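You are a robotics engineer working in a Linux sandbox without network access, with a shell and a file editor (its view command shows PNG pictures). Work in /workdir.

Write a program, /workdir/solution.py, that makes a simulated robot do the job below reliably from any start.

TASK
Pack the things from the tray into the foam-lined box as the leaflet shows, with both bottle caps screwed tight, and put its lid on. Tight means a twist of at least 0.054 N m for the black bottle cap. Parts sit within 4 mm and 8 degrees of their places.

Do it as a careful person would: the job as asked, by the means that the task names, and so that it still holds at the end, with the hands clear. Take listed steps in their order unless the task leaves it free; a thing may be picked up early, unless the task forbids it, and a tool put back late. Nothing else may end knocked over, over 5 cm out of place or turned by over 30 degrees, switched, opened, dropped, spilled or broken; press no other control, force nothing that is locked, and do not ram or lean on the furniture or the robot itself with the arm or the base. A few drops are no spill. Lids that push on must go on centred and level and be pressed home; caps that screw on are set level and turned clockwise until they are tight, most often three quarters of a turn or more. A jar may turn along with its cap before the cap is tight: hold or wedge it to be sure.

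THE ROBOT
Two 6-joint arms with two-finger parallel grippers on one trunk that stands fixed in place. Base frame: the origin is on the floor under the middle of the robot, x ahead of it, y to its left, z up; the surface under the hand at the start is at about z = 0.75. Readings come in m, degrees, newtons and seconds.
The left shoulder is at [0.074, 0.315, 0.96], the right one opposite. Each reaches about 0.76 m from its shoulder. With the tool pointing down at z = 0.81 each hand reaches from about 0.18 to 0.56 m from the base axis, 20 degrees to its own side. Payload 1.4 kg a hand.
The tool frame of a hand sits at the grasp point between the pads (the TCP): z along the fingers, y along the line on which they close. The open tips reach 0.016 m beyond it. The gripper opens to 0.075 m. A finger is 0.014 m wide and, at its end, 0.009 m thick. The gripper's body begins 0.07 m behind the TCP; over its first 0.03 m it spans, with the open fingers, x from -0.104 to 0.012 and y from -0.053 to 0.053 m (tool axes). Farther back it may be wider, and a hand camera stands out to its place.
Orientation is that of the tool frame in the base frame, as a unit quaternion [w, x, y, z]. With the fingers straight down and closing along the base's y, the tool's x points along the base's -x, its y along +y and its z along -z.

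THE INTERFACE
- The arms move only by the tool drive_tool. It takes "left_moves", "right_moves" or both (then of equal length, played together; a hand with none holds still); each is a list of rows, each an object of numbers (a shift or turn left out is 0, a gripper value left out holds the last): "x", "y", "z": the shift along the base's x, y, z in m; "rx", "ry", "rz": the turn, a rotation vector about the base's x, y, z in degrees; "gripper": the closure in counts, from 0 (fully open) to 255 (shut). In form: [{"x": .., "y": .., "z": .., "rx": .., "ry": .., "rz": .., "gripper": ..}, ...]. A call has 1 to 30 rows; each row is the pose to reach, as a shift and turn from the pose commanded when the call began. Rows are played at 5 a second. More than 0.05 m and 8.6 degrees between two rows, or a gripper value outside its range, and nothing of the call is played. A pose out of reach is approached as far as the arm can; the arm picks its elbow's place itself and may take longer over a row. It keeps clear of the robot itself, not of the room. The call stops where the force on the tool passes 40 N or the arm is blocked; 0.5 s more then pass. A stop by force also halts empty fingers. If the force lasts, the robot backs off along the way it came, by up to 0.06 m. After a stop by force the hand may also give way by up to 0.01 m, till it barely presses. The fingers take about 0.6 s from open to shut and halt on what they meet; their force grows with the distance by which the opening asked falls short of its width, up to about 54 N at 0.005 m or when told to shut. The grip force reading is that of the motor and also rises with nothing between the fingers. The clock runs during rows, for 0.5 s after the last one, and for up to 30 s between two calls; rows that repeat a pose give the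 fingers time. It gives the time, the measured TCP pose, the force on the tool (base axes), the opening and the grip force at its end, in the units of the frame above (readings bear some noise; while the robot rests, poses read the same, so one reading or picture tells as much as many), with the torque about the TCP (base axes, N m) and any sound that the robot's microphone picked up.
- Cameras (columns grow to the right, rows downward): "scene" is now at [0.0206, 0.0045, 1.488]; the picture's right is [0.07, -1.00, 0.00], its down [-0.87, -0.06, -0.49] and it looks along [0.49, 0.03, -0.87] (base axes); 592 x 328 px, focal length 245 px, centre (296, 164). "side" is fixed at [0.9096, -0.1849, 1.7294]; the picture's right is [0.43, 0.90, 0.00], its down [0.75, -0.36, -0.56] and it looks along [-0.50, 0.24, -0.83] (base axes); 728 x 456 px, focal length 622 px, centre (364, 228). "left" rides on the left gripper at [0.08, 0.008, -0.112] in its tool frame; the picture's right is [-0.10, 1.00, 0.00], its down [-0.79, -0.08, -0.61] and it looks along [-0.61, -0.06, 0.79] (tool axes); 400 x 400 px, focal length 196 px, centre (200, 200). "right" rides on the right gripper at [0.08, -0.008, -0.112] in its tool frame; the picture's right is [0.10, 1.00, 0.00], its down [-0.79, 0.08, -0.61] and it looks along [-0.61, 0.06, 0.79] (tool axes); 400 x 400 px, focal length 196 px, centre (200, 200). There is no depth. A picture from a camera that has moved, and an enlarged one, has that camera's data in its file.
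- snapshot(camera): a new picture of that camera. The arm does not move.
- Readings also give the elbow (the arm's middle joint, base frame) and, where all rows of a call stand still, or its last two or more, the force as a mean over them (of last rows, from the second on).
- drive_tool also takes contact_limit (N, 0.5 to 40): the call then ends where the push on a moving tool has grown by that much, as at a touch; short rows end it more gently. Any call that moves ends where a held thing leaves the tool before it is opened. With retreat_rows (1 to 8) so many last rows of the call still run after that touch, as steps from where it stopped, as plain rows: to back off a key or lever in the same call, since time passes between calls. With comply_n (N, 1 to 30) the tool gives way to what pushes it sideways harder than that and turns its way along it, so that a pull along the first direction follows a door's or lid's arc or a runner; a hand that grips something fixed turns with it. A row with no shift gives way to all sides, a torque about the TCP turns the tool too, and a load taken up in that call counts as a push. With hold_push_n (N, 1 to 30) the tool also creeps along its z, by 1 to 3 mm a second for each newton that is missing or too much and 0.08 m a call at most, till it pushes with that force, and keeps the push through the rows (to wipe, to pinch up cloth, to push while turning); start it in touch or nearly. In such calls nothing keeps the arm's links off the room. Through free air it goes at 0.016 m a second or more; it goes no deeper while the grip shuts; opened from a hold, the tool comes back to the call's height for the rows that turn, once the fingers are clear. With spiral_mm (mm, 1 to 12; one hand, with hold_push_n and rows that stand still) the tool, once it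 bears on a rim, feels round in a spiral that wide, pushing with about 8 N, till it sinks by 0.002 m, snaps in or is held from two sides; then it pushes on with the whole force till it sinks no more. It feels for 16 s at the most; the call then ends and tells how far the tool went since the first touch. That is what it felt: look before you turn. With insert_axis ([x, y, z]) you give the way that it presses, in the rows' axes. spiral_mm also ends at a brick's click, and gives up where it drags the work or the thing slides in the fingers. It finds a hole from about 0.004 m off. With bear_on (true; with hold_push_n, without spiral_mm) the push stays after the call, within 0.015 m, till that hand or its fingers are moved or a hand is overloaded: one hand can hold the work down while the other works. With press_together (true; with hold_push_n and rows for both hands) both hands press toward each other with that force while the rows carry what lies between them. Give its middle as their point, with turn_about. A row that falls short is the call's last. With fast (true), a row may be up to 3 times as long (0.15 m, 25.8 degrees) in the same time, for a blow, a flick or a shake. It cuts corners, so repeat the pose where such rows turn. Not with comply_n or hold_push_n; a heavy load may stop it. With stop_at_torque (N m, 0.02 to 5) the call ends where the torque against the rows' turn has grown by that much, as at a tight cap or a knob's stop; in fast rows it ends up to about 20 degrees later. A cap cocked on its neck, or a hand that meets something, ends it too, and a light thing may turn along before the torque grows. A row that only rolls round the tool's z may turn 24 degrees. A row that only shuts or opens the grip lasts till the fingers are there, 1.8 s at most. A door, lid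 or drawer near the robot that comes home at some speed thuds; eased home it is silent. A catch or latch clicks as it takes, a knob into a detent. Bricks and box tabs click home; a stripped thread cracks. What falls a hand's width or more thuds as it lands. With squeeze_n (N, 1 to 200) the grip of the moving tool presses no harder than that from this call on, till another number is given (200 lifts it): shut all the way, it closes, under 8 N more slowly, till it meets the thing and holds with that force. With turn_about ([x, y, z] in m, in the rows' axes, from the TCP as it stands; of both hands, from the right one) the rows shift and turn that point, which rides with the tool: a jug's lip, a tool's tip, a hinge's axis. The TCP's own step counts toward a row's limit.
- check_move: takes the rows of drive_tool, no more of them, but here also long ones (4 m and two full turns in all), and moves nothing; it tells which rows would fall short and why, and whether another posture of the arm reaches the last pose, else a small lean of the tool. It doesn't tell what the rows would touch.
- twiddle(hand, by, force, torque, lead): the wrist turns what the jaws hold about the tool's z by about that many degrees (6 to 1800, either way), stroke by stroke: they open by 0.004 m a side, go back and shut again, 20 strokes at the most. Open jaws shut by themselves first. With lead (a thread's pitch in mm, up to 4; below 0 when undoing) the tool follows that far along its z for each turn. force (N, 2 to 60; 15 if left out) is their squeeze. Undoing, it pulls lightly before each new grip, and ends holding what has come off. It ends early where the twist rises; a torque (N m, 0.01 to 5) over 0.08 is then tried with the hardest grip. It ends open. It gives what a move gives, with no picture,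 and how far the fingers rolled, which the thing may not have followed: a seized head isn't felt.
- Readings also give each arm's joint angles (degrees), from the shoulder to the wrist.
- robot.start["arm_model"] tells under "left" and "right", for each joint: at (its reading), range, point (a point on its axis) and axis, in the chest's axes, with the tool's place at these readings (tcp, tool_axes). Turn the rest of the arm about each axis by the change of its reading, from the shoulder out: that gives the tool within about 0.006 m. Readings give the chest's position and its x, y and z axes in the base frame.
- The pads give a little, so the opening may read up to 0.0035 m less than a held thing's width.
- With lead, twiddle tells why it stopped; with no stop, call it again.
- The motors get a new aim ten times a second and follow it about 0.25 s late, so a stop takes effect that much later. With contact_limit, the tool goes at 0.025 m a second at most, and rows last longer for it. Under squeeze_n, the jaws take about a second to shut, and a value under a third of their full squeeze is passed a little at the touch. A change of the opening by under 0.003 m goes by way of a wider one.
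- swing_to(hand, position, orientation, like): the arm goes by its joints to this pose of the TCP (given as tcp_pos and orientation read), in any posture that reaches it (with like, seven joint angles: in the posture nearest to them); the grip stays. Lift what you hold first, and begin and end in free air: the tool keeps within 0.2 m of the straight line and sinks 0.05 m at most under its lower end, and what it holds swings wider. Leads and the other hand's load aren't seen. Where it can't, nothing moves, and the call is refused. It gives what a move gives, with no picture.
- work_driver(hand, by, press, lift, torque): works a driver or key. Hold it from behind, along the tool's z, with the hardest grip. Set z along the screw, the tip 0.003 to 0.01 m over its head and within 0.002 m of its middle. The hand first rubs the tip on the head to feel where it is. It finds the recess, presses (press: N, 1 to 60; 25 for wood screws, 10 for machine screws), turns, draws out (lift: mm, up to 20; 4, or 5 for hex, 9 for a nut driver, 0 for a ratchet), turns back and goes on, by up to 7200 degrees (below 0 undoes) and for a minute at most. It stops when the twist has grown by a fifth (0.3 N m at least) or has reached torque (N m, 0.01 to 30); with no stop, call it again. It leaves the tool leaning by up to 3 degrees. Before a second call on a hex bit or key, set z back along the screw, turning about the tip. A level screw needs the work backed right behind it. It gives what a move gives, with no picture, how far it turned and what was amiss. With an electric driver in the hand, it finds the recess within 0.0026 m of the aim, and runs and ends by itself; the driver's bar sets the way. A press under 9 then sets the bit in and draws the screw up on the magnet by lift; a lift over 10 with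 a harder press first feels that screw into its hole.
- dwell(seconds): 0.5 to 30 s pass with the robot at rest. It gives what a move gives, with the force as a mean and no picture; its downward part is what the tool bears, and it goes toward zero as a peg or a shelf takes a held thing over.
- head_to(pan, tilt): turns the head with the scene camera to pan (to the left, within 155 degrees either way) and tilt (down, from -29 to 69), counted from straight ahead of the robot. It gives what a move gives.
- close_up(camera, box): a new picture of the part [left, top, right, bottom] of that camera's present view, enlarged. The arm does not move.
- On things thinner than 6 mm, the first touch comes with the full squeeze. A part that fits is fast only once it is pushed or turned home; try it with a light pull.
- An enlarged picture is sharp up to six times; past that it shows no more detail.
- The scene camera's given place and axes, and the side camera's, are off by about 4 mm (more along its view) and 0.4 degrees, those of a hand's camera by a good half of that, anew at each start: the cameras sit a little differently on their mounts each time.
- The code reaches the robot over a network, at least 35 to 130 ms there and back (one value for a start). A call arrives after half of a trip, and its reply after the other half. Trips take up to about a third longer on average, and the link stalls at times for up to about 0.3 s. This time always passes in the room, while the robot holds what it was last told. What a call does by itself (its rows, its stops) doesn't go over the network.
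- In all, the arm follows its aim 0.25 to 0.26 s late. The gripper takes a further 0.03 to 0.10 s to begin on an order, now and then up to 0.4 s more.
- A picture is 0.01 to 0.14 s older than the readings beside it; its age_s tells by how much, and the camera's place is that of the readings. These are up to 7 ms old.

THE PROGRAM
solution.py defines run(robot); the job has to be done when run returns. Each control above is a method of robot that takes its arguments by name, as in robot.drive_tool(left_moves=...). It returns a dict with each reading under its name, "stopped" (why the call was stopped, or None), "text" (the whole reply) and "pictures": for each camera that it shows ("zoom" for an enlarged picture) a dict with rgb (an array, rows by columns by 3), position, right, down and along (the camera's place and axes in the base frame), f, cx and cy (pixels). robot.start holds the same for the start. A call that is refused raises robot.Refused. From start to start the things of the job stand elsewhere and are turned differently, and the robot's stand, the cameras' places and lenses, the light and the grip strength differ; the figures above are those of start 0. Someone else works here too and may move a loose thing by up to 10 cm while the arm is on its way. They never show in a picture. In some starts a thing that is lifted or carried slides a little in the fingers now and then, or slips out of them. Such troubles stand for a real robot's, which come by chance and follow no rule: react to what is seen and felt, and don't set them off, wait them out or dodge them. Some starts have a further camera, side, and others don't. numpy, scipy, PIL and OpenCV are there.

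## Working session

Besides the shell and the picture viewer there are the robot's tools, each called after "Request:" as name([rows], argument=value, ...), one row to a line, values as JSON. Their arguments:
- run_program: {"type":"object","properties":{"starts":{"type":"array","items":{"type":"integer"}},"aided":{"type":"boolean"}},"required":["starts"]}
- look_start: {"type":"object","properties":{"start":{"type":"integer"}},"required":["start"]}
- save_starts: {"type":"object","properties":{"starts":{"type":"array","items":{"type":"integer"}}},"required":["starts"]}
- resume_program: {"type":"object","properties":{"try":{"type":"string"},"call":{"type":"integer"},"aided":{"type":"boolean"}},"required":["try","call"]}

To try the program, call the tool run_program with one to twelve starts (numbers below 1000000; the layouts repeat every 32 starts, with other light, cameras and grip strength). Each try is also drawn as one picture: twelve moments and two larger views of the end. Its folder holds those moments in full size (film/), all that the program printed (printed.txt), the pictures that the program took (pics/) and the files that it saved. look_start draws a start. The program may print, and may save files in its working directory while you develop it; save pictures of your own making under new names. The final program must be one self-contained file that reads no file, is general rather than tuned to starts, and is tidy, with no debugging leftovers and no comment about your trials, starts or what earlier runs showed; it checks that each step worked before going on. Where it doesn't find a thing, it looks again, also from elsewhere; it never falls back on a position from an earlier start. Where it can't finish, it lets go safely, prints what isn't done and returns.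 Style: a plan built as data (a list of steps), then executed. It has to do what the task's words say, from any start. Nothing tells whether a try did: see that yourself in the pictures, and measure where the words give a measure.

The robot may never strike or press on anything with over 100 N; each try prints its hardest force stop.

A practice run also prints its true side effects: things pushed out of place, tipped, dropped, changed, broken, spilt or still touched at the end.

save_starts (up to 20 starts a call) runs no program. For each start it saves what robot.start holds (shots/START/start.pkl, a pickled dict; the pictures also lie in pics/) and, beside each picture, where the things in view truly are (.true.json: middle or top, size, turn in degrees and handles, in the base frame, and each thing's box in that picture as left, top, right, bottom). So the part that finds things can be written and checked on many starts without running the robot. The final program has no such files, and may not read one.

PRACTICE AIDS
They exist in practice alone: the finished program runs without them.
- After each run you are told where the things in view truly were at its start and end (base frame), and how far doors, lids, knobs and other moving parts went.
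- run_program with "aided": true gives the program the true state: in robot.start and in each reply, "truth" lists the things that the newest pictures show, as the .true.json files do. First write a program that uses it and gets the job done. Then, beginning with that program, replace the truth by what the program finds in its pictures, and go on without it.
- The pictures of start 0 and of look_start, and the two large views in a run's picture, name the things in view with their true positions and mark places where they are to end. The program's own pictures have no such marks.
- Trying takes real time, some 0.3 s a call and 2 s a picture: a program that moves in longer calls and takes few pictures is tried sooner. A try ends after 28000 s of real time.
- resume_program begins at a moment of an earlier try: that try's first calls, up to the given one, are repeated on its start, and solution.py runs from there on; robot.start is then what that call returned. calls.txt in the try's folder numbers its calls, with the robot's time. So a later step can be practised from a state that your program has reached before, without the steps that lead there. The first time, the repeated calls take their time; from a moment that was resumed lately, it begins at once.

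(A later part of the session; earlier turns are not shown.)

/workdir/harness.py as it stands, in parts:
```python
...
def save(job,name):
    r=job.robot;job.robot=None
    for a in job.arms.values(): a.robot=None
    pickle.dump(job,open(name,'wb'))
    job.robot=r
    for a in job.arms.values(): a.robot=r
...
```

View /workdir/v/opens.png

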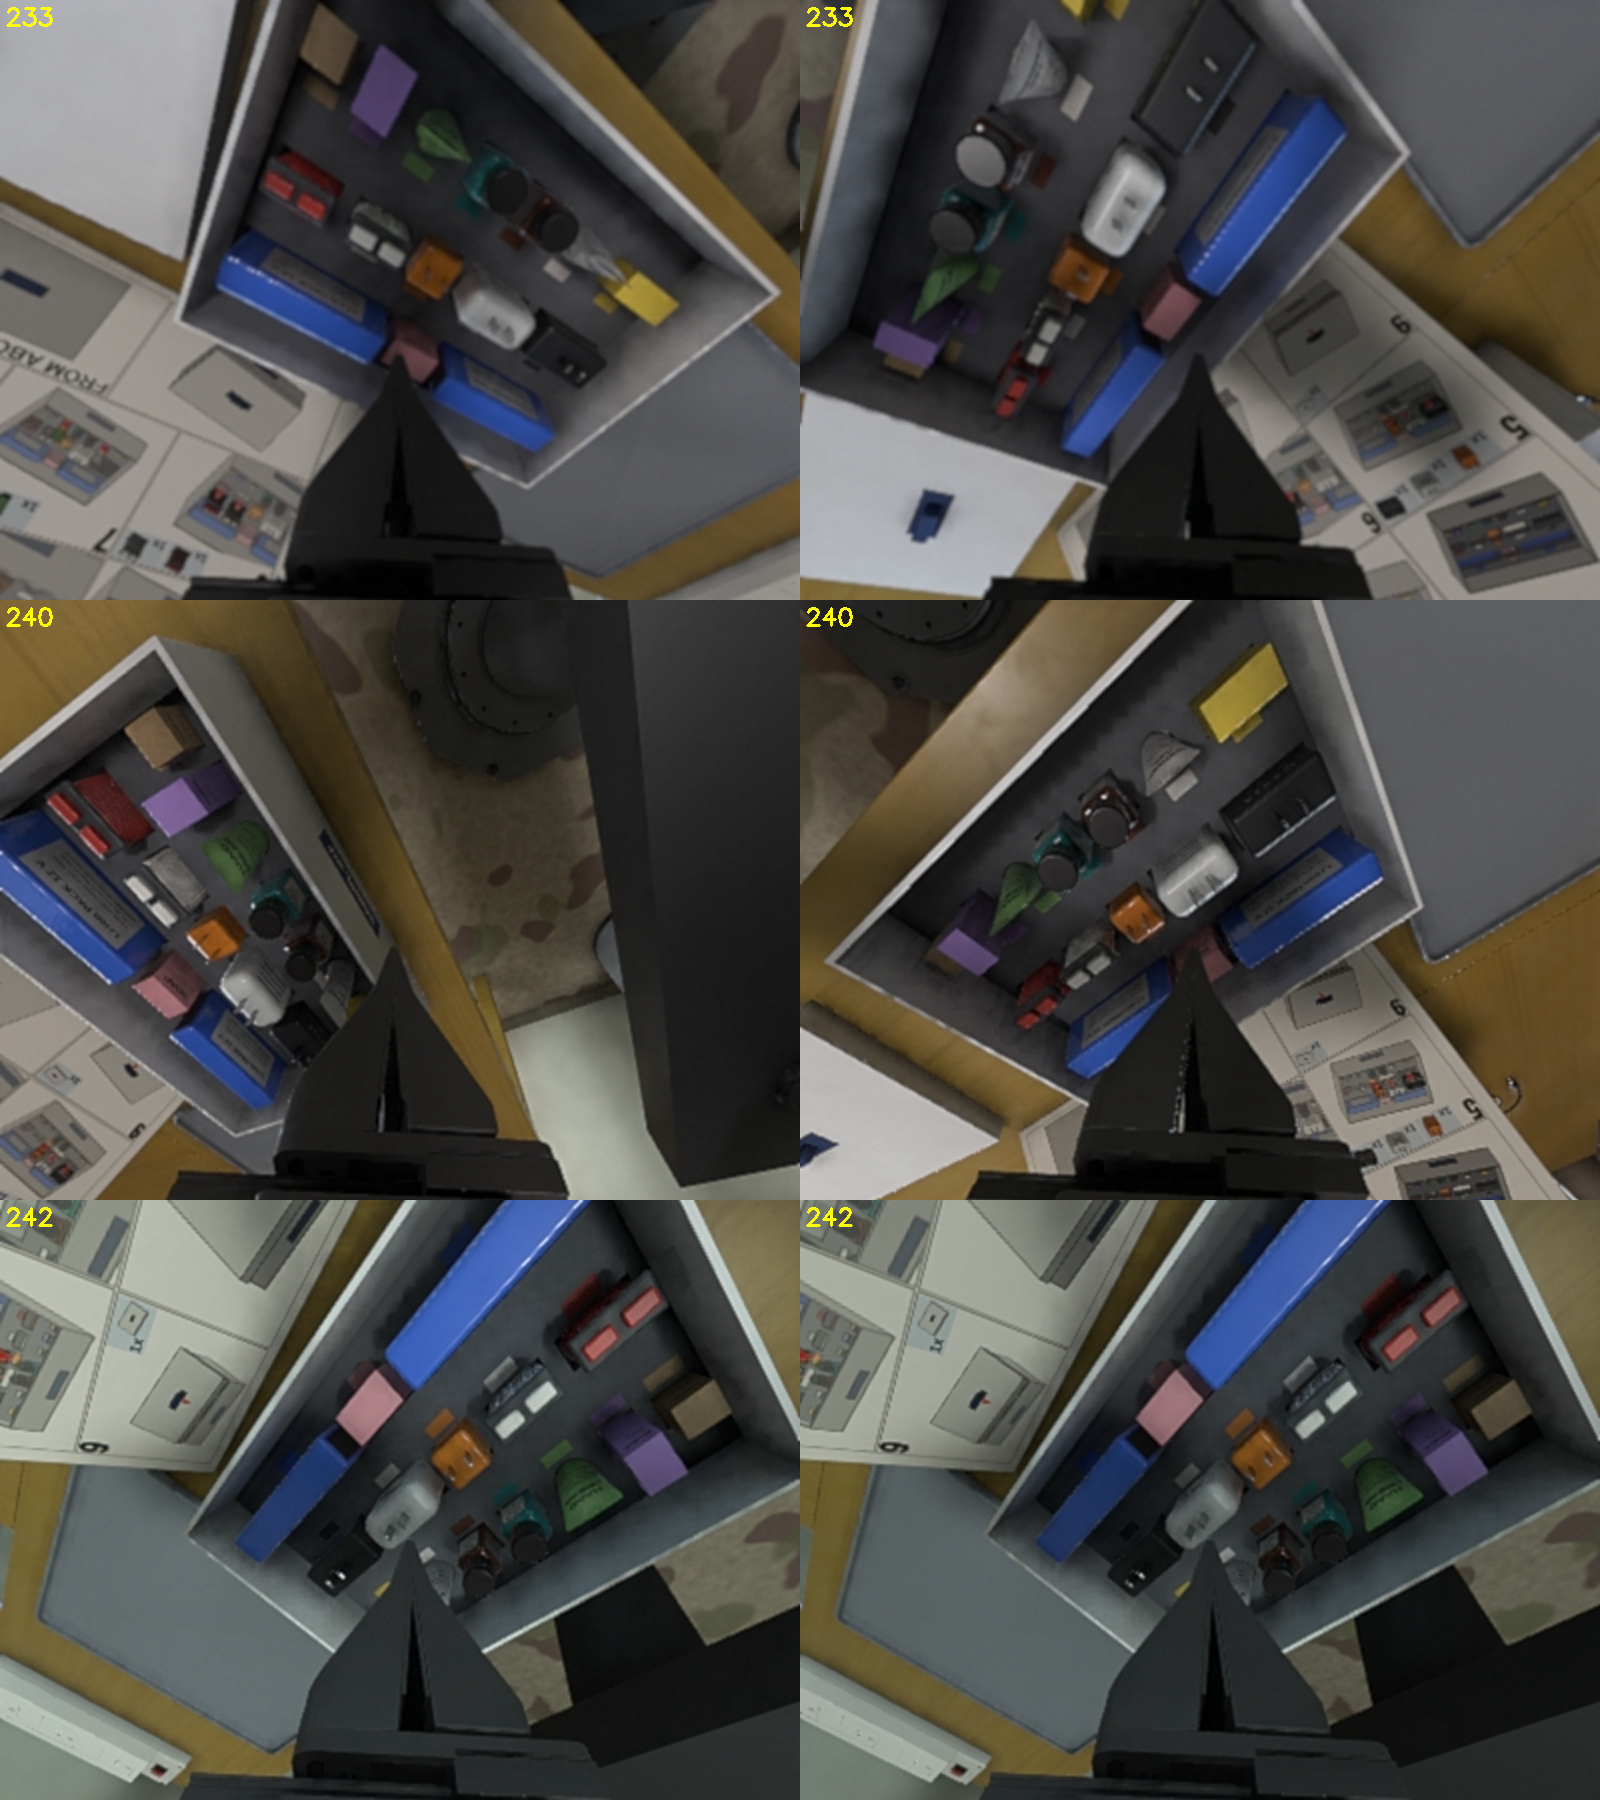

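```bash
cd /workdir; cat > chk3.py <<'E'
import sys,glob,os,json,re,numpy as np,cv2
from PIL import Image
def pics(d):
    fs=sorted((f for f in glob.glob(d+'/pics/*.png')),key=lambda f:int(os.path.basename(f).split('_')[0]))
    return fs,''.join('R' if f.endswith('_right.png') else 'L' if f.endswith('_left.png') else 'z' if 'zoom' in f else 's' for f in fs)
def sheet(fs,size=300,cols=5):
    ims=[]
    for f in fs:
        im=cv2.resize(np.array(Image.open(f).convert('RGB')),(size,size),interpolation=cv2.INTER_AREA)
        cv2.putText(im,f.split('start')[1].replace('/pics/',' ')[:-4],(5,18),0,.55,(255,255,0),2);ims.append(im)
    while len(ims)%cols: ims.append(0*ims[0])
    Image.fromarray(np.vstack([np.hstack(ims[i:i+cols]) for i in range(0,len(ims),cols)])).save('v/a.png')
if __name__=='__main__':
    for d in sys.argv[1:]:
        fs,n=pics('runs/'+d);print(d,[(m.start(),m.end()-m.start()) for m in re.finditer('[LR]{5,}',n)])
E
python chk3.py 042_start235 042_start240 042_start243 042_start242 042_start234
```

```text
042_start235 [(6, 10), (17, 10), (28, 15), (66, 18)]
042_start240 [(6, 10), (17, 10), (28, 15), (253, 10)]
042_start243 [(6, 10), (17, 10), (28, 15), (137, 18)]
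042_start242 [(6, 12), (19, 10), (30, 15), (244, 6)]
042_start234 [(6, 10), (17, 10), (28, 15)]
```

```bash
cd /workdir; python - <<'E'
from chk3 import *
a,_=pics('runs/042_start235');b,_=pics('runs/042_start240');c,_=pics('runs/042_start243')
sheet(a[62:67]+a[72:75]+a[84:86]+b[248:253]+b[259:264]+c[132:138]+c[144:147]+c[155:156])
E
```

```text
(no output)
```

View /workdir/v/a.png

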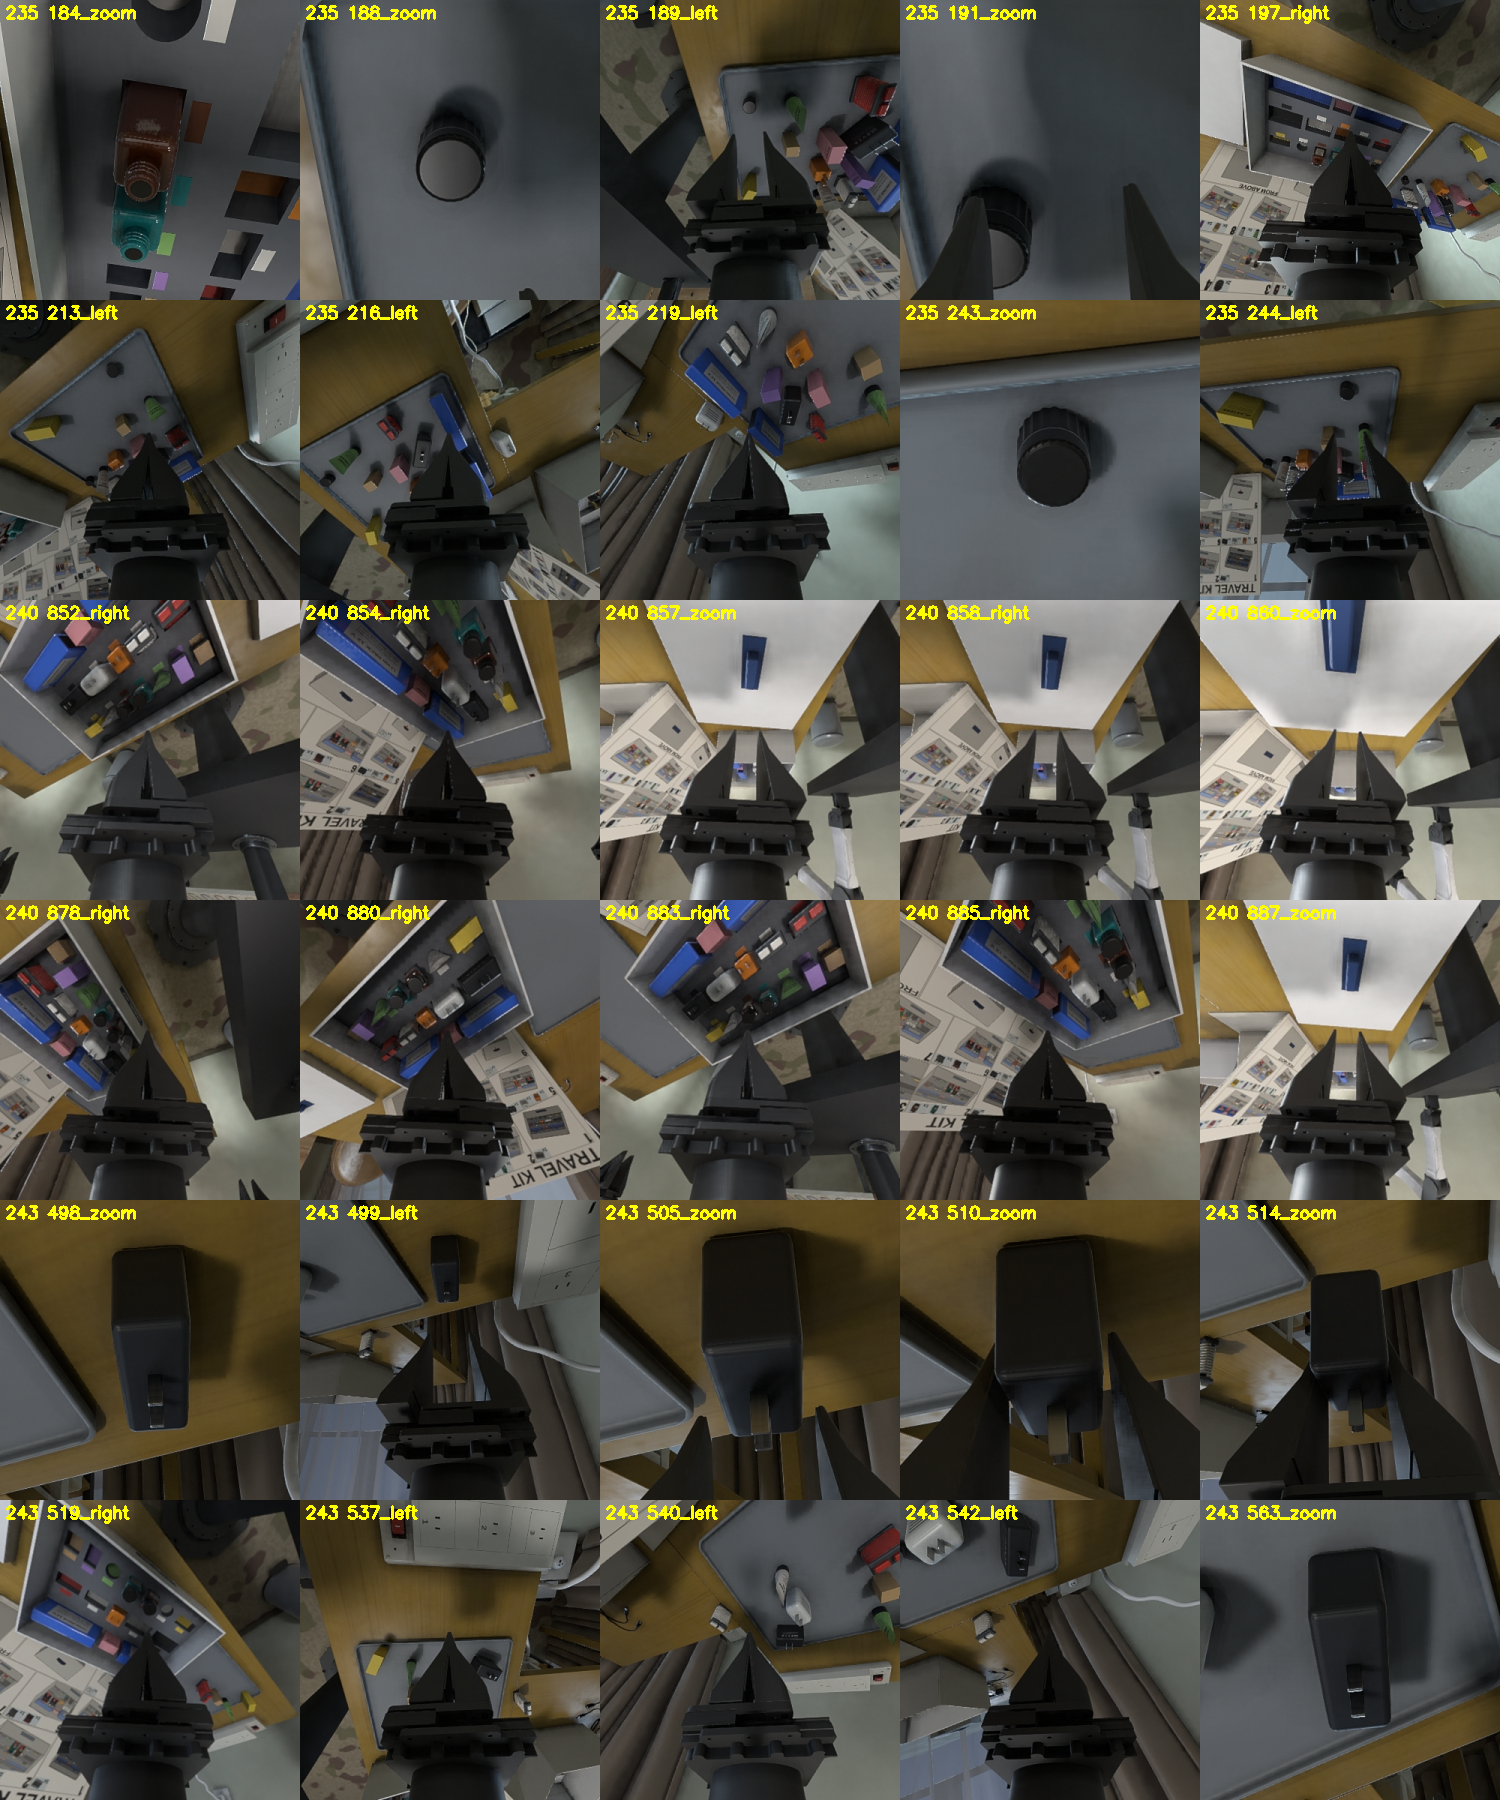

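Request:
run_program(starts=[244,245,246,247,248,249,250,251,252,253,254,255])

```text
start 244: the program ran to its end; ended at 2140 s after 1314 calls; force stops 0; side effects: none; picture: runs/043_start244/film.png
truly, at the start (base frame, m): foam-lined travel box middle [0.46, -0.008, 0.795], turned -91.0 degrees; brown bath oil bottle middle [0.418, 0.256, 0.785], turned 82.0 degrees; teal mouthwash bottle middle [0.486, 0.437, 0.785], turned 78.0 degrees; blue travel battery middle [0.673, 0.385, 0.787], turned -90.0 degrees; blue travel battery middle [0.673, 0.245, 0.787], turned -90.0 degrees; pink soap carton middle [0.495, 0.363, 0.782], turned 179.0 degrees; black travel adaptor middle [0.6, 0.545, 0.781], turned 105.0 degrees; white mat heater middle [0.766, 0.304, 0.786], turned -64.0 degrees; orange cube charger middle [0.394, 0.441, 0.782], turned 8.0 degrees; white cable reel middle [0.753, 0.175, 0.78], turned -75.0 degrees; red cable reel middle [0.548, 0.364, 0.784], turned -161.0 degrees; white shower gel tube middle [0.494, 0.23, 0.792], turned -1.0 degrees; green hand cream tube middle [0.391, 0.3, 0.792], turned 34.0 degrees; yellow plaster carton middle [0.468, 0.325, 0.779], turned 20.0 degrees; purple cotton bud carton middle [0.542, 0.196, 0.79], turned -26.0 degrees; beige thread carton middle [0.454, 0.2, 0.777], turned 92.0 degrees
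truly, at the end (base frame, m): foam-lined travel box middle [0.46, -0.008, 0.795], turned -91.0 degrees; brown bath oil bottle middle [0.406, 0.011, 0.791], turned 91.0 degrees; teal mouthwash bottle middle [0.405, -0.026, 0.791], turned 90.0 degrees; blue travel battery middle [0.523, 0.068, 0.793], turned -91.0 degrees; blue travel battery middle [0.521, -0.086, 0.793], turned -91.0 degrees; pink soap carton middle [0.521, -0.009, 0.788], turned 89.0 degrees; black travel adaptor middle [0.467, 0.09, 0.791], turned -91.0 degrees; white mat heater middle [0.466, 0.025, 0.796], turned -91.0 degrees; orange cube charger middle [0.465, -0.025, 0.788], turned -91.0 degrees; white cable reel middle [0.464, -0.066, 0.79], turned -91.0 degrees; red cable reel middle [0.464, -0.116, 0.79], turned -91.0 degrees; white shower gel tube middle [0.406, 0.05, 0.798], turned -91.0 degrees; green hand cream tube middle [0.404, -0.063, 0.798], turned -91.0 degrees; yellow plaster carton middle [0.407, 0.098, 0.785], turned -90.0 degrees; purple cotton bud carton middle [0.404, -0.097, 0.796], turned -91.0 degrees; beige thread carton middle [0.403, -0.127, 0.783], turned 89.0 degrees
Trouble in "pack the tubes": the green tube has slipped out of the fingers
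Trouble in "pack the tubes": the green tube has slipped out of the fingers
The box is packed and closed.

start 245: the program ran to its end; ended at 1289 s after 792 calls; force stops 0; side effects: none; picture: runs/043_start245/film.png
truly, at the start (base frame, m): foam-lined travel box middle [0.337, -0.001, 0.795], turned -91.0 degrees; brown bath oil bottle middle [0.357, 0.348, 0.785], turned 85.0 degrees; teal mouthwash bottle middle [0.248, 0.32, 0.785], turned -111.0 degrees; blue travel battery middle [0.523, 0.385, 0.787], turned -90.0 degrees; blue travel battery middle [0.523, 0.245, 0.787], turned -90.0 degrees; pink soap carton middle [0.395, 0.345, 0.782], turned -90.0 degrees; black travel adaptor middle [0.459, 0.41, 0.785], turned -90.0 degrees; white mat heater middle [0.459, 0.315, 0.79], turned -90.0 degrees; orange cube charger middle [0.385, 0.292, 0.782], turned 17.0 degrees; white cable reel middle [0.449, 0.265, 0.784], turned 179.0 degrees; red cable reel middle [0.395, 0.415, 0.784], turned -90.0 degrees; white shower gel tube middle [0.265, 0.369, 0.792], turned 121.0 degrees; green hand cream tube middle [0.327, 0.393, 0.792], turned 176.0 degrees; yellow plaster carton middle [0.276, 0.257, 0.779], turned -40.0 degrees; purple cotton bud carton middle [0.395, 0.215, 0.79], turned -90.0 degrees; beige thread carton middle [0.315, 0.43, 0.777], turned 94.0 degrees
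truly, at the end (base frame, m): foam-lined travel box middle [0.337, -0.001, 0.795], turned -91.0 degrees; brown bath oil bottle middle [0.283, 0.019, 0.791], turned 91.0 degrees; blue travel battery middle [0.4, 0.074, 0.793], turned -91.0 degrees; blue travel battery middle [0.396, -0.08, 0.793], turned -91.0 degrees; pink soap carton middle [0.398, -0.002, 0.788], turned -91.0 degrees; black travel adaptor middle [0.345, 0.098, 0.791], turned -91.0 degrees; white mat heater middle [0.342, 0.031, 0.796], turned 89.0 degrees; orange cube charger middle [0.342, -0.017, 0.788], turned -91.0 degrees; white cable reel middle [0.34, -0.059, 0.79], turned 88.0 degrees; red cable reel middle [0.339, -0.108, 0.79], turned 89.0 degrees; white shower gel tube middle [0.283, 0.059, 0.798], turned 90.0 degrees; green hand cream tube middle [0.281, -0.056, 0.798], turned 89.0 degrees; yellow plaster carton middle [0.284, 0.106, 0.785], turned -91.0 degrees; purple cotton bud carton middle [0.279, -0.09, 0.796], turned -93.0 degrees; beige thread carton middle [0.279, -0.119, 0.783], turned -91.0 degrees; travel box lid middle [0.337, 0.0, 0.838], turned -91.0 degrees
The box is packed and closed.

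start 246: the program ran to its end; ended at 1290 s after 801 calls; force stops 0; side effects: none; picture: runs/043_start246/film.png
truly, at the start (base frame, m): foam-lined travel box middle [0.354, 0.008, 0.795], turned -90.0 degrees; brown bath oil bottle middle [0.26, 0.391, 0.785], turned 0.0 degrees; teal mouthwash bottle middle [0.352, 0.333, 0.785], turned 111.0 degrees; blue travel battery middle [0.523, 0.385, 0.787], turned -90.0 degrees; blue travel battery middle [0.523, 0.245, 0.787], turned -90.0 degrees; pink soap carton middle [0.309, 0.288, 0.782], turned -26.0 degrees; black travel adaptor middle [0.459, 0.41, 0.785], turned -90.0 degrees; white mat heater middle [0.604, 0.221, 0.786], turned -75.0 degrees; orange cube charger middle [0.434, 0.341, 0.782], turned -106.0 degrees; white cable reel middle [0.479, 0.225, 0.784], turned 36.0 degrees; red cable reel middle [0.411, 0.404, 0.784], turned 111.0 degrees; white shower gel tube middle [0.298, 0.226, 0.792], turned 147.0 degrees; green hand cream tube middle [0.331, 0.415, 0.792], turned -90.0 degrees; yellow plaster carton middle [0.267, 0.282, 0.779], turned -90.0 degrees; purple cotton bud carton middle [0.41, 0.206, 0.79], turned 44.0 degrees; beige thread carton middle [0.352, 0.199, 0.777], turned 59.0 degrees
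truly, at the end (base frame, m): foam-lined travel box middle [0.353, 0.008, 0.795], turned -90.0 degrees; brown bath oil bottle middle [0.298, 0.026, 0.791], turned -86.0 degrees; teal mouthwash bottle middle [0.299, -0.011, 0.791], turned 90.0 degrees; blue travel battery middle [0.415, 0.084, 0.793], turned -90.0 degrees; blue travel battery middle [0.415, -0.07, 0.793], turned 90.0 degrees; pink soap carton middle [0.415, 0.009, 0.788], turned -90.0 degrees; black travel adaptor middle [0.358, 0.106, 0.791], turned 90.0 degrees; white mat heater middle [0.358, 0.04, 0.796], turned -90.0 degrees; orange cube charger middle [0.359, -0.008, 0.788], turned -90.0 degrees; white cable reel middle [0.358, -0.05, 0.79], turned -90.0 degrees; red cable reel middle [0.359, -0.099, 0.79], turned -90.0 degrees; white shower gel tube middle [0.298, 0.065, 0.798], turned 91.0 degrees; green hand cream tube middle [0.299, -0.049, 0.798], turned 90.0 degrees; yellow plaster carton middle [0.298, 0.113, 0.785], turned -90.0 degrees; purple cotton bud carton middle [0.299, -0.082, 0.796], turned -90.0 degrees; beige thread carton middle [0.299, -0.112, 0.783], turned -90.0 degrees
The box is packed and closed.

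start 247: the program ran to its end; ended at 1567 s after 966 calls; force stops 0; side effects: none; picture: runs/043_start247/film.png
truly, at the start (base frame, m): foam-lined travel box middle [0.359, -0.059, 0.795], turned -83.0 degrees; brown bath oil bottle middle [0.394, 0.168, 0.785], turned 44.0 degrees; teal mouthwash bottle middle [0.332, 0.384, 0.785], turned -12.0 degrees; blue travel battery middle [0.532, 0.463, 0.783], turned -159.0 degrees; blue travel battery middle [0.573, 0.195, 0.787], turned -90.0 degrees; pink soap carton middle [0.51, 0.192, 0.782], turned -158.0 degrees; black travel adaptor middle [0.523, 0.346, 0.785], turned 114.0 degrees; white mat heater middle [0.521, 0.259, 0.79], turned 21.0 degrees; orange cube charger middle [0.445, 0.23, 0.782], turned -90.0 degrees; white cable reel middle [0.66, 0.234, 0.78], turned -44.0 degrees; red cable reel middle [0.44, 0.388, 0.784], turned -91.0 degrees; white shower gel tube middle [0.587, 0.281, 0.792], turned -7.0 degrees; green hand cream tube middle [0.591, 0.336, 0.792], turned 113.0 degrees; yellow plaster carton middle [0.337, 0.214, 0.779], turned 64.0 degrees; purple cotton bud carton middle [0.384, 0.256, 0.79], turned 140.0 degrees; beige thread carton middle [0.331, 0.268, 0.777], turned -120.0 degrees
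truly, at the end (base frame, m): foam-lined travel box middle [0.359, -0.059, 0.795], turned -83.0 degrees; brown bath oil bottle middle [0.304, -0.049, 0.791], turned -82.0 degrees; teal mouthwash bottle middle [0.308, -0.084, 0.791], turned -82.0 degrees; blue travel battery middle [0.41, 0.024, 0.793], turned 97.0 degrees; blue travel battery middle [0.429, -0.128, 0.793], turned -83.0 degrees; pink soap carton middle [0.419, -0.052, 0.788], turned -83.0 degrees; black travel adaptor middle [0.353, 0.04, 0.791], turned -83.0 degrees; white mat heater middle [0.361, -0.026, 0.796], turned -82.0 degrees; orange cube charger middle [0.367, -0.074, 0.788], turned -83.0 degrees; white cable reel middle [0.371, -0.116, 0.79], turned -84.0 degrees; red cable reel middle [0.377, -0.164, 0.79], turned 97.0 degrees; white shower gel tube middle [0.297, -0.008, 0.798], turned -82.0 degrees; green hand cream tube middle [0.312, -0.122, 0.798], turned 98.0 degrees; yellow plaster carton middle [0.292, 0.039, 0.785], turned 97.0 degrees; purple cotton bud carton middle [0.316, -0.155, 0.796], turned 97.0 degrees; beige thread carton middle [0.32, -0.184, 0.783], turned -83.0 degrees
The box is packed and closed.

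start 248: the program ran to its end; ended at 1335 s after 794 calls; force stops 0; side effects: none; picture: runs/043_start248/film.png
truly, at the start (base frame, m): foam-lined travel box middle [0.452, 0.04, 0.795], turned -91.0 degrees; brown bath oil bottle middle [0.409, 0.328, 0.785], turned 55.0 degrees; teal mouthwash bottle middle [0.537, 0.241, 0.785], turned 60.0 degrees; blue travel battery middle [0.623, 0.435, 0.787], turned -90.0 degrees; blue travel battery middle [0.707, 0.288, 0.783], turned -97.0 degrees; pink soap carton middle [0.495, 0.395, 0.782], turned -90.0 degrees; black travel adaptor middle [0.559, 0.46, 0.785], turned -90.0 degrees; white mat heater middle [0.559, 0.365, 0.79], turned -90.0 degrees; orange cube charger middle [0.539, 0.303, 0.782], turned -95.0 degrees; white cable reel middle [0.622, 0.345, 0.784], turned -20.0 degrees; red cable reel middle [0.48, 0.337, 0.784], turned -138.0 degrees; white shower gel tube middle [0.431, 0.265, 0.792], turned -90.0 degrees; green hand cream tube middle [0.431, 0.465, 0.792], turned -90.0 degrees; yellow plaster carton middle [0.367, 0.332, 0.779], turned -90.0 degrees; purple cotton bud carton middle [0.628, 0.261, 0.79], turned 138.0 degrees; beige thread carton middle [0.402, 0.394, 0.777], turned -40.0 degrees
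truly, at the end (base frame, m): foam-lined travel box middle [0.406, 0.062, 0.795], turned -89.0 degrees; brown bath oil bottle middle [0.351, 0.08, 0.791], turned -86.0 degrees; teal mouthwash bottle middle [0.351, 0.044, 0.791], turned -88.0 degrees; blue travel battery middle [0.467, 0.14, 0.793], turned 91.0 degrees; blue travel battery middle [0.468, -0.015, 0.793], turned -89.0 degrees; pink soap carton middle [0.467, 0.063, 0.788], turned -89.0 degrees; black travel adaptor middle [0.41, 0.161, 0.791], turned -89.0 degrees; white mat heater middle [0.41, 0.096, 0.796], turned 91.0 degrees; orange cube charger middle [0.412, 0.046, 0.788], turned -89.0 degrees; white cable reel middle [0.411, 0.004, 0.79], turned -90.0 degrees; red cable reel middle [0.412, -0.045, 0.79], turned 90.0 degrees; white shower gel tube middle [0.35, 0.119, 0.798], turned 91.0 degrees; green hand cream tube middle [0.353, 0.006, 0.798], turned 90.0 degrees; yellow plaster carton middle [0.35, 0.167, 0.785], turned -90.0 degrees; purple cotton bud carton middle [0.352, -0.028, 0.796], turned 90.0 degrees; beige thread carton middle [0.353, -0.058, 0.783], turned -89.0 degrees
Trouble in "find the box and calibrate the arms": the box was moved
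The box is packed and closed.

start 249: the program ran to its end; ended at 1356 s after 828 calls; force stops 0; side effects: none; picture: runs/043_start249/film.png
truly, at the start (base frame, m): foam-lined travel box middle [0.38, -0.067, 0.795], turned -88.0 degrees; brown bath oil bottle middle [0.388, 0.261, 0.785], turned -65.0 degrees; teal mouthwash bottle middle [0.317, 0.298, 0.785], turned -90.0 degrees; blue travel battery middle [0.628, 0.376, 0.783], turned 92.0 degrees; blue travel battery middle [0.573, 0.195, 0.787], turned -90.0 degrees; pink soap carton middle [0.334, 0.208, 0.782], turned -42.0 degrees; black travel adaptor middle [0.509, 0.36, 0.785], turned -90.0 degrees; white mat heater middle [0.51, 0.222, 0.79], turned 1.0 degrees; orange cube charger middle [0.445, 0.23, 0.782], turned -90.0 degrees; white cable reel middle [0.634, 0.273, 0.78], turned -75.0 degrees; red cable reel middle [0.559, 0.312, 0.784], turned -71.0 degrees; white shower gel tube middle [0.537, 0.13, 0.792], turned -93.0 degrees; green hand cream tube middle [0.39, 0.136, 0.792], turned -134.0 degrees; yellow plaster carton middle [0.491, 0.144, 0.779], turned 54.0 degrees; purple cotton bud carton middle [0.445, 0.298, 0.79], turned -104.0 degrees; beige thread carton middle [0.403, 0.324, 0.777], turned 10.0 degrees
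truly, at the end (base frame, m): foam-lined travel box middle [0.38, -0.067, 0.795], turned -88.0 degrees; brown bath oil bottle middle [0.325, -0.051, 0.791], turned -86.0 degrees; teal mouthwash bottle middle [0.326, -0.087, 0.791], turned -88.0 degrees; blue travel battery middle [0.444, -0.141, 0.793], turned 92.0 degrees; blue travel battery middle [0.439, 0.014, 0.793], turned -88.0 degrees; pink soap carton middle [0.44, -0.064, 0.788], turned -88.0 degrees; black travel adaptor middle [0.381, 0.032, 0.791], turned 93.0 degrees; white mat heater middle [0.385, -0.033, 0.796], turned -87.0 degrees; orange cube charger middle [0.385, -0.082, 0.788], turned -88.0 degrees; white cable reel middle [0.386, -0.125, 0.79], turned -87.0 degrees; red cable reel middle [0.39, -0.173, 0.79], turned -88.0 degrees; white shower gel tube middle [0.323, -0.011, 0.798], turned -88.0 degrees; green hand cream tube middle [0.327, -0.125, 0.798], turned 93.0 degrees; yellow plaster carton middle [0.322, 0.037, 0.785], turned 92.0 degrees; purple cotton bud carton middle [0.328, -0.158, 0.796], turned 92.0 degrees; beige thread carton middle [0.329, -0.188, 0.783], turned -88.0 degrees
The box is packed and closed.

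start 250: the program ran to its end; ended at 1633 s after 925 calls; force stops 0; side effects: none; picture: runs/043_start250/film.png
truly, at the start (base frame, m): foam-lined travel box middle [0.318, -0.115, 0.795], turned -93.0 degrees; brown bath oil bottle middle [0.31, 0.205, 0.785], turned -130.0 degrees; teal mouthwash bottle middle [0.267, 0.248, 0.785], turned -90.0 degrees; blue travel battery middle [0.523, 0.285, 0.787], turned -90.0 degrees; blue travel battery middle [0.523, 0.145, 0.787], turned -90.0 degrees; pink soap carton middle [0.395, 0.245, 0.782], turned -90.0 degrees; black travel adaptor middle [0.438, 0.312, 0.785], turned -51.0 degrees; white mat heater middle [0.606, 0.199, 0.786], turned -135.0 degrees; orange cube charger middle [0.353, 0.304, 0.782], turned 86.0 degrees; white cable reel middle [0.472, 0.213, 0.784], turned -82.0 degrees; red cable reel middle [0.293, 0.337, 0.784], turned 101.0 degrees; white shower gel tube middle [0.346, 0.097, 0.792], turned -111.0 degrees; green hand cream tube middle [0.312, 0.15, 0.792], turned -97.0 degrees; yellow plaster carton middle [0.267, 0.182, 0.779], turned -90.0 degrees; purple cotton bud carton middle [0.337, 0.345, 0.79], turned 13.0 degrees; beige thread carton middle [0.311, 0.264, 0.777], turned 89.0 degrees
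truly, at the end (base frame, m): foam-lined travel box middle [0.318, -0.116, 0.795], turned -93.0 degrees; brown bath oil bottle middle [0.264, -0.095, 0.791], turned 90.0 degrees; teal mouthwash bottle middle [0.263, -0.131, 0.791], turned 88.0 degrees; blue travel battery middle [0.383, -0.044, 0.793], turned 87.0 degrees; blue travel battery middle [0.375, -0.197, 0.793], turned -93.0 degrees; pink soap carton middle [0.378, -0.119, 0.788], turned -93.0 degrees; black travel adaptor middle [0.328, -0.017, 0.791], turned -93.0 degrees; white mat heater middle [0.324, -0.082, 0.796], turned 87.0 degrees; orange cube charger middle [0.322, -0.132, 0.788], turned 87.0 degrees; white cable reel middle [0.32, -0.175, 0.79], turned -93.0 degrees; red cable reel middle [0.316, -0.223, 0.79], turned 87.0 degrees; white shower gel tube middle [0.266, -0.054, 0.798], turned -94.0 degrees; green hand cream tube middle [0.26, -0.169, 0.798], turned -92.0 degrees; yellow plaster carton middle [0.268, -0.007, 0.785], turned -93.0 degrees; purple cotton bud carton middle [0.258, -0.202, 0.796], turned -93.0 degrees; beige thread carton middle [0.256, -0.232, 0.783], turned -93.0 degrees
Trouble in "pack the reels": the red reel does not go into its place
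The box is packed and closed.

start 251: the program ran to its end; ended at 1353 s after 827 calls; force stops 0; side effects: none; picture: runs/043_start251/film.png
truly, at the start (base frame, m): foam-lined travel box middle [0.416, -0.107, 0.795], turned -82.0 degrees; brown bath oil bottle middle [0.431, 0.182, 0.785], turned -90.0 degrees; teal mouthwash bottle middle [0.351, 0.263, 0.785], turned -28.0 degrees; blue travel battery middle [0.567, 0.31, 0.787], turned -130.0 degrees; blue travel battery middle [0.623, 0.145, 0.787], turned -90.0 degrees; pink soap carton middle [0.642, 0.346, 0.782], turned -3.0 degrees; black travel adaptor middle [0.591, 0.411, 0.781], turned -3.0 degrees; white mat heater middle [0.562, 0.185, 0.79], turned 4.0 degrees; orange cube charger middle [0.354, 0.317, 0.782], turned -126.0 degrees; white cable reel middle [0.576, 0.13, 0.784], turned 147.0 degrees; red cable reel middle [0.495, 0.315, 0.784], turned -90.0 degrees; white shower gel tube middle [0.406, 0.133, 0.792], turned -126.0 degrees; green hand cream tube middle [0.405, 0.327, 0.792], turned -49.0 degrees; yellow plaster carton middle [0.474, 0.249, 0.779], turned 120.0 degrees; purple cotton bud carton middle [0.639, 0.245, 0.79], turned -43.0 degrees; beige thread carton middle [0.458, 0.139, 0.777], turned 142.0 degrees
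truly, at the end (base frame, m): foam-lined travel box middle [0.416, -0.107, 0.795], turned -82.0 degrees; brown bath oil bottle middle [0.359, -0.097, 0.791], turned 99.0 degrees; teal mouthwash bottle middle [0.364, -0.133, 0.791], turned -81.0 degrees; blue travel battery middle [0.466, -0.023, 0.793], turned 98.0 degrees; blue travel battery middle [0.487, -0.174, 0.793], turned -82.0 degrees; pink soap carton middle [0.477, -0.098, 0.788], turned -82.0 degrees; black travel adaptor middle [0.407, -0.008, 0.791], turned -82.0 degrees; white mat heater middle [0.416, -0.073, 0.796], turned -82.0 degrees; orange cube charger middle [0.424, -0.121, 0.788], turned 98.0 degrees; white cable reel middle [0.428, -0.164, 0.79], turned 97.0 degrees; red cable reel middle [0.436, -0.212, 0.79], turned -82.0 degrees; white shower gel tube middle [0.353, -0.058, 0.798], turned 98.0 degrees; green hand cream tube middle [0.369, -0.169, 0.798], turned -75.0 degrees; yellow plaster carton middle [0.346, -0.01, 0.785], turned 98.0 degrees; purple cotton bud carton middle [0.375, -0.204, 0.796], turned -82.0 degrees; travel box lid middle [0.415, -0.107, 0.838], turned -82.0 degrees
The box is packed and closed.

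start 252: the program ran to its end; ended at 1425 s after 855 calls; force stops 0; side effects: none; picture: runs/043_start252/film.png
truly, at the start (base frame, m): foam-lined travel box middle [0.414, 0.05, 0.795], turned -88.0 degrees; brown bath oil bottle middle [0.39, 0.481, 0.785], turned 80.0 degrees; teal mouthwash bottle middle [0.395, 0.346, 0.785], turned -12.0 degrees; blue travel battery middle [0.623, 0.435, 0.787], turned -90.0 degrees; blue travel battery middle [0.623, 0.295, 0.787], turned -90.0 degrees; pink soap carton middle [0.346, 0.472, 0.782], turned 93.0 degrees; black travel adaptor middle [0.615, 0.573, 0.781], turned 99.0 degrees; white mat heater middle [0.719, 0.292, 0.786], turned 49.0 degrees; orange cube charger middle [0.345, 0.306, 0.782], turned -90.0 degrees; white cable reel middle [0.559, 0.27, 0.784], turned -90.0 degrees; red cable reel middle [0.578, 0.385, 0.784], turned -36.0 degrees; white shower gel tube middle [0.532, 0.394, 0.792], turned -96.0 degrees; green hand cream tube middle [0.535, 0.481, 0.792], turned 137.0 degrees; yellow plaster carton middle [0.447, 0.399, 0.779], turned 130.0 degrees; purple cotton bud carton middle [0.452, 0.342, 0.79], turned 73.0 degrees; beige thread carton middle [0.504, 0.291, 0.777], turned -179.0 degrees
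truly, at the end (base frame, m): foam-lined travel box middle [0.414, 0.049, 0.795], turned -88.0 degrees; brown bath oil bottle middle [0.359, 0.066, 0.791], turned -88.0 degrees; teal mouthwash bottle middle [0.361, 0.03, 0.791], turned -87.0 degrees; blue travel battery middle [0.473, 0.129, 0.793], turned -89.0 degrees; pink soap carton middle [0.475, 0.05, 0.788], turned 91.0 degrees; orange cube charger middle [0.421, 0.034, 0.788], turned -88.0 degrees; purple cotton bud carton middle [0.362, -0.041, 0.796], turned -89.0 degrees; travel box lid middle [0.415, 0.05, 0.838], turned -88.0 degrees; black bottle cap middle [0.359, 0.066, 0.822], turned 82.0 degrees; red switch of the socket block middle [0.43, 0.705, 0.778], turned to -12.0 degrees (shut -12.0, open 12.0); grey serving tray middle [0.495, 0.365, 0.756], turned -90.0 degrees
truly, parts that move: red switch of the socket block turns from -12 (shut) to 12 (open) degrees: -12 at the start, -12 to -12 on the way, -12 at the end
The box is packed and closed.

start 253: the program ran to its end; ended at 1707 s after 1053 calls; force stops 0; side effects: none; picture: runs/043_start253/film.png
truly, at the start (base frame, m): foam-lined travel box middle [0.441, -0.084, 0.795], turned 95.0 degrees; brown bath oil bottle middle [0.442, 0.191, 0.785], turned -65.0 degrees; teal mouthwash bottle middle [0.495, 0.183, 0.785], turned 149.0 degrees; blue travel battery middle [0.623, 0.335, 0.787], turned -90.0 degrees; blue travel battery middle [0.692, 0.148, 0.783], turned 97.0 degrees; pink soap carton middle [0.514, 0.365, 0.782], turned -142.0 degrees; black travel adaptor middle [0.621, 0.489, 0.781], turned -159.0 degrees; white mat heater middle [0.559, 0.265, 0.79], turned -90.0 degrees;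 orange cube charger middle [0.641, 0.136, 0.782], turned -15.0 degrees; white cable reel middle [0.705, 0.242, 0.78], turned -112.0 degrees; red cable reel middle [0.608, 0.242, 0.784], turned -166.0 degrees; white shower gel tube middle [0.543, 0.133, 0.792], turned -11.0 degrees; green hand cream tube middle [0.575, 0.365, 0.792], turned -59.0 degrees; yellow plaster carton middle [0.448, 0.354, 0.779], turned 133.0 degrees; purple cotton bud carton middle [0.473, 0.138, 0.79], turned 73.0 degrees; beige thread carton middle [0.5, 0.24, 0.777], turned 103.0 degrees
truly, at the end (base frame, m): foam-lined travel box middle [0.441, -0.084, 0.795], turned 95.0 degrees; brown bath oil bottle middle [0.497, -0.098, 0.791], turned -85.0 degrees; teal mouthwash bottle middle [0.495, -0.062, 0.791], turned -85.0 degrees; blue travel battery middle [0.386, -0.166, 0.793], turned -86.0 degrees; blue travel battery middle [0.373, -0.012, 0.793], turned 95.0 degrees; pink soap carton middle [0.379, -0.09, 0.788], turned -86.0 degrees; black travel adaptor middle [0.444, -0.182, 0.791], turned 95.0 degrees; white mat heater middle [0.439, -0.118, 0.796], turned -85.0 degrees; orange cube charger middle [0.435, -0.07, 0.788], turned -86.0 degrees; white cable reel middle [0.432, -0.027, 0.79], turned -86.0 degrees; red cable reel middle [0.427, 0.022, 0.79], turned -85.0 degrees; white shower gel tube middle [0.501, -0.137, 0.798], turned -86.0 degrees; green hand cream tube middle [0.492, -0.023, 0.798], turned -86.0 degrees; yellow plaster carton middle [0.504, -0.184, 0.785], turned -85.0 degrees; purple cotton bud carton middle [0.488, 0.01, 0.796], turned -85.0 degrees; beige thread carton middle [0.487, 0.039, 0.783], turned 95.0 degrees
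Trouble in "screw on the brown bottle's cap": the cap is not where it was
The box is packed and closed.

start 254: the program ran to its end; ended at 1904 s after 1200 calls; force stops 0; side effects: none; picture: runs/043_start254/film.png
truly, at the start (base frame, m): foam-lined travel box middle [0.458, -0.047, 0.795], turned -92.0 degrees; brown bath oil bottle middle [0.525, 0.238, 0.785], turned -177.0 degrees; teal mouthwash bottle middle [0.614, 0.205, 0.785], turned 126.0 degrees; blue travel battery middle [0.673, 0.335, 0.787], turned -90.0 degrees; blue travel battery middle [0.759, 0.284, 0.783], turned 123.0 degrees; pink soap carton middle [0.535, 0.35, 0.782], turned -133.0 degrees; black travel adaptor middle [0.609, 0.36, 0.785], turned -90.0 degrees; white mat heater middle [0.609, 0.265, 0.79], turned -90.0 degrees; orange cube charger middle [0.475, 0.393, 0.782], turned -99.0 degrees; white cable reel middle [0.77, 0.17, 0.78], turned -1.0 degrees; red cable reel middle [0.399, 0.4, 0.784], turned 5.0 degrees; white shower gel tube middle [0.462, 0.186, 0.792], turned -64.0 degrees; green hand cream tube middle [0.396, 0.289, 0.792], turned -59.0 degrees; yellow plaster carton middle [0.4, 0.219, 0.779], turned -84.0 degrees; purple cotton bud carton middle [0.523, 0.148, 0.79], turned 117.0 degrees; beige thread carton middle [0.449, 0.321, 0.777], turned 82.0 degrees
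truly, at the end (base frame, m): foam-lined travel box middle [0.458, -0.048, 0.795], turned -92.0 degrees; brown bath oil bottle middle [0.404, -0.029, 0.791], turned 88.0 degrees; teal mouthwash bottle middle [0.402, -0.065, 0.791], turned 88.0 degrees; blue travel battery middle [0.522, 0.027, 0.793], turned -92.0 degrees; blue travel battery middle [0.517, -0.128, 0.793], turned 88.0 degrees; pink soap carton middle [0.519, -0.05, 0.788], turned -92.0 degrees; black travel adaptor middle [0.467, 0.051, 0.791], turned -91.0 degrees; white mat heater middle [0.465, -0.014, 0.796], turned 89.0 degrees; orange cube charger middle [0.463, -0.064, 0.788], turned 88.0 degrees; red cable reel middle [0.46, -0.154, 0.79], turned -92.0 degrees; white shower gel tube middle [0.405, 0.013, 0.798], turned -90.0 degrees; green hand cream tube middle [0.401, -0.101, 0.798], turned -92.0 degrees; yellow plaster carton middle [0.406, 0.06, 0.785], turned 88.0 degrees; purple cotton bud carton middle [0.401, -0.135, 0.796], turned 88.0 degrees; beige thread carton middle [0.399, -0.166, 0.783], turned 88.0 degrees; travel box lid middle [0.458, -0.048, 0.838], turned -92.0 degrees
Trouble in "pack the soap and the batteries": the battery does not go into its place
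The box is packed and closed.

start 255: the program ran to its end; ended at 1372 s after 791 calls; force stops 0; side effects: none; picture: runs/043_start255/film.png
truly, at the start (base frame, m): foam-lined travel box middle [0.37, -0.114, 0.795], turned -89.0 degrees; brown bath oil bottle middle [0.52, 0.085, 0.785], turned 76.0 degrees; teal mouthwash bottle middle [0.374, 0.337, 0.785], turned 117.0 degrees; blue travel battery middle [0.502, 0.41, 0.783], turned -161.0 degrees; blue travel battery middle [0.573, 0.145, 0.787], turned -90.0 degrees; pink soap carton middle [0.44, 0.228, 0.782], turned -5.0 degrees; black travel adaptor middle [0.509, 0.31, 0.785], turned -90.0 degrees; white mat heater middle [0.509, 0.215, 0.79], turned -90.0 degrees; orange cube charger middle [0.445, 0.18, 0.782], turned -90.0 degrees; white cable reel middle [0.517, 0.139, 0.784], turned -139.0 degrees; red cable reel middle [0.445, 0.315, 0.784], turned -90.0 degrees; white shower gel tube middle [0.294, 0.246, 0.792], turned -154.0 degrees; green hand cream tube middle [0.295, 0.184, 0.792], turned 145.0 degrees; yellow plaster carton middle [0.424, 0.128, 0.779], turned 52.0 degrees; purple cotton bud carton middle [0.456, 0.082, 0.79], turned 72.0 degrees; beige thread carton middle [0.319, 0.105, 0.777], turned 0.0 degrees
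truly, at the end (base frame, m): foam-lined travel box middle [0.371, -0.114, 0.795], turned -89.0 degrees; brown bath oil bottle middle [0.316, -0.097, 0.791], turned -88.0 degrees; teal mouthwash bottle middle [0.317, -0.134, 0.791], turned 92.0 degrees; blue travel battery middle [0.43, -0.035, 0.793], turned 91.0 degrees; blue travel battery middle [0.433, -0.189, 0.793], turned -89.0 degrees; pink soap carton middle [0.432, -0.112, 0.788], turned -89.0 degrees; black travel adaptor middle [0.373, -0.016, 0.791], turned -89.0 degrees; white mat heater middle [0.374, -0.08, 0.796], turned 91.0 degrees; orange cube charger middle [0.376, -0.128, 0.788], turned 91.0 degrees; white cable reel middle [0.377, -0.171, 0.79], turned 91.0 degrees; red cable reel middle [0.378, -0.22, 0.79], turned 91.0 degrees; white shower gel tube middle [0.315, -0.057, 0.798], turned 91.0 degrees; green hand cream tube middle [0.316, -0.171, 0.798], turned 93.0 degrees; yellow plaster carton middle [0.314, -0.01, 0.785], turned 92.0 degrees; purple cotton bud carton middle [0.318, -0.204, 0.796], turned 91.0 degrees; beige thread carton middle [0.318, -0.235, 0.783], turned 91.0 degrees
Trouble in "screw on the teal bottle's cap": the cap is not where it was
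The box is packed and closed.
```

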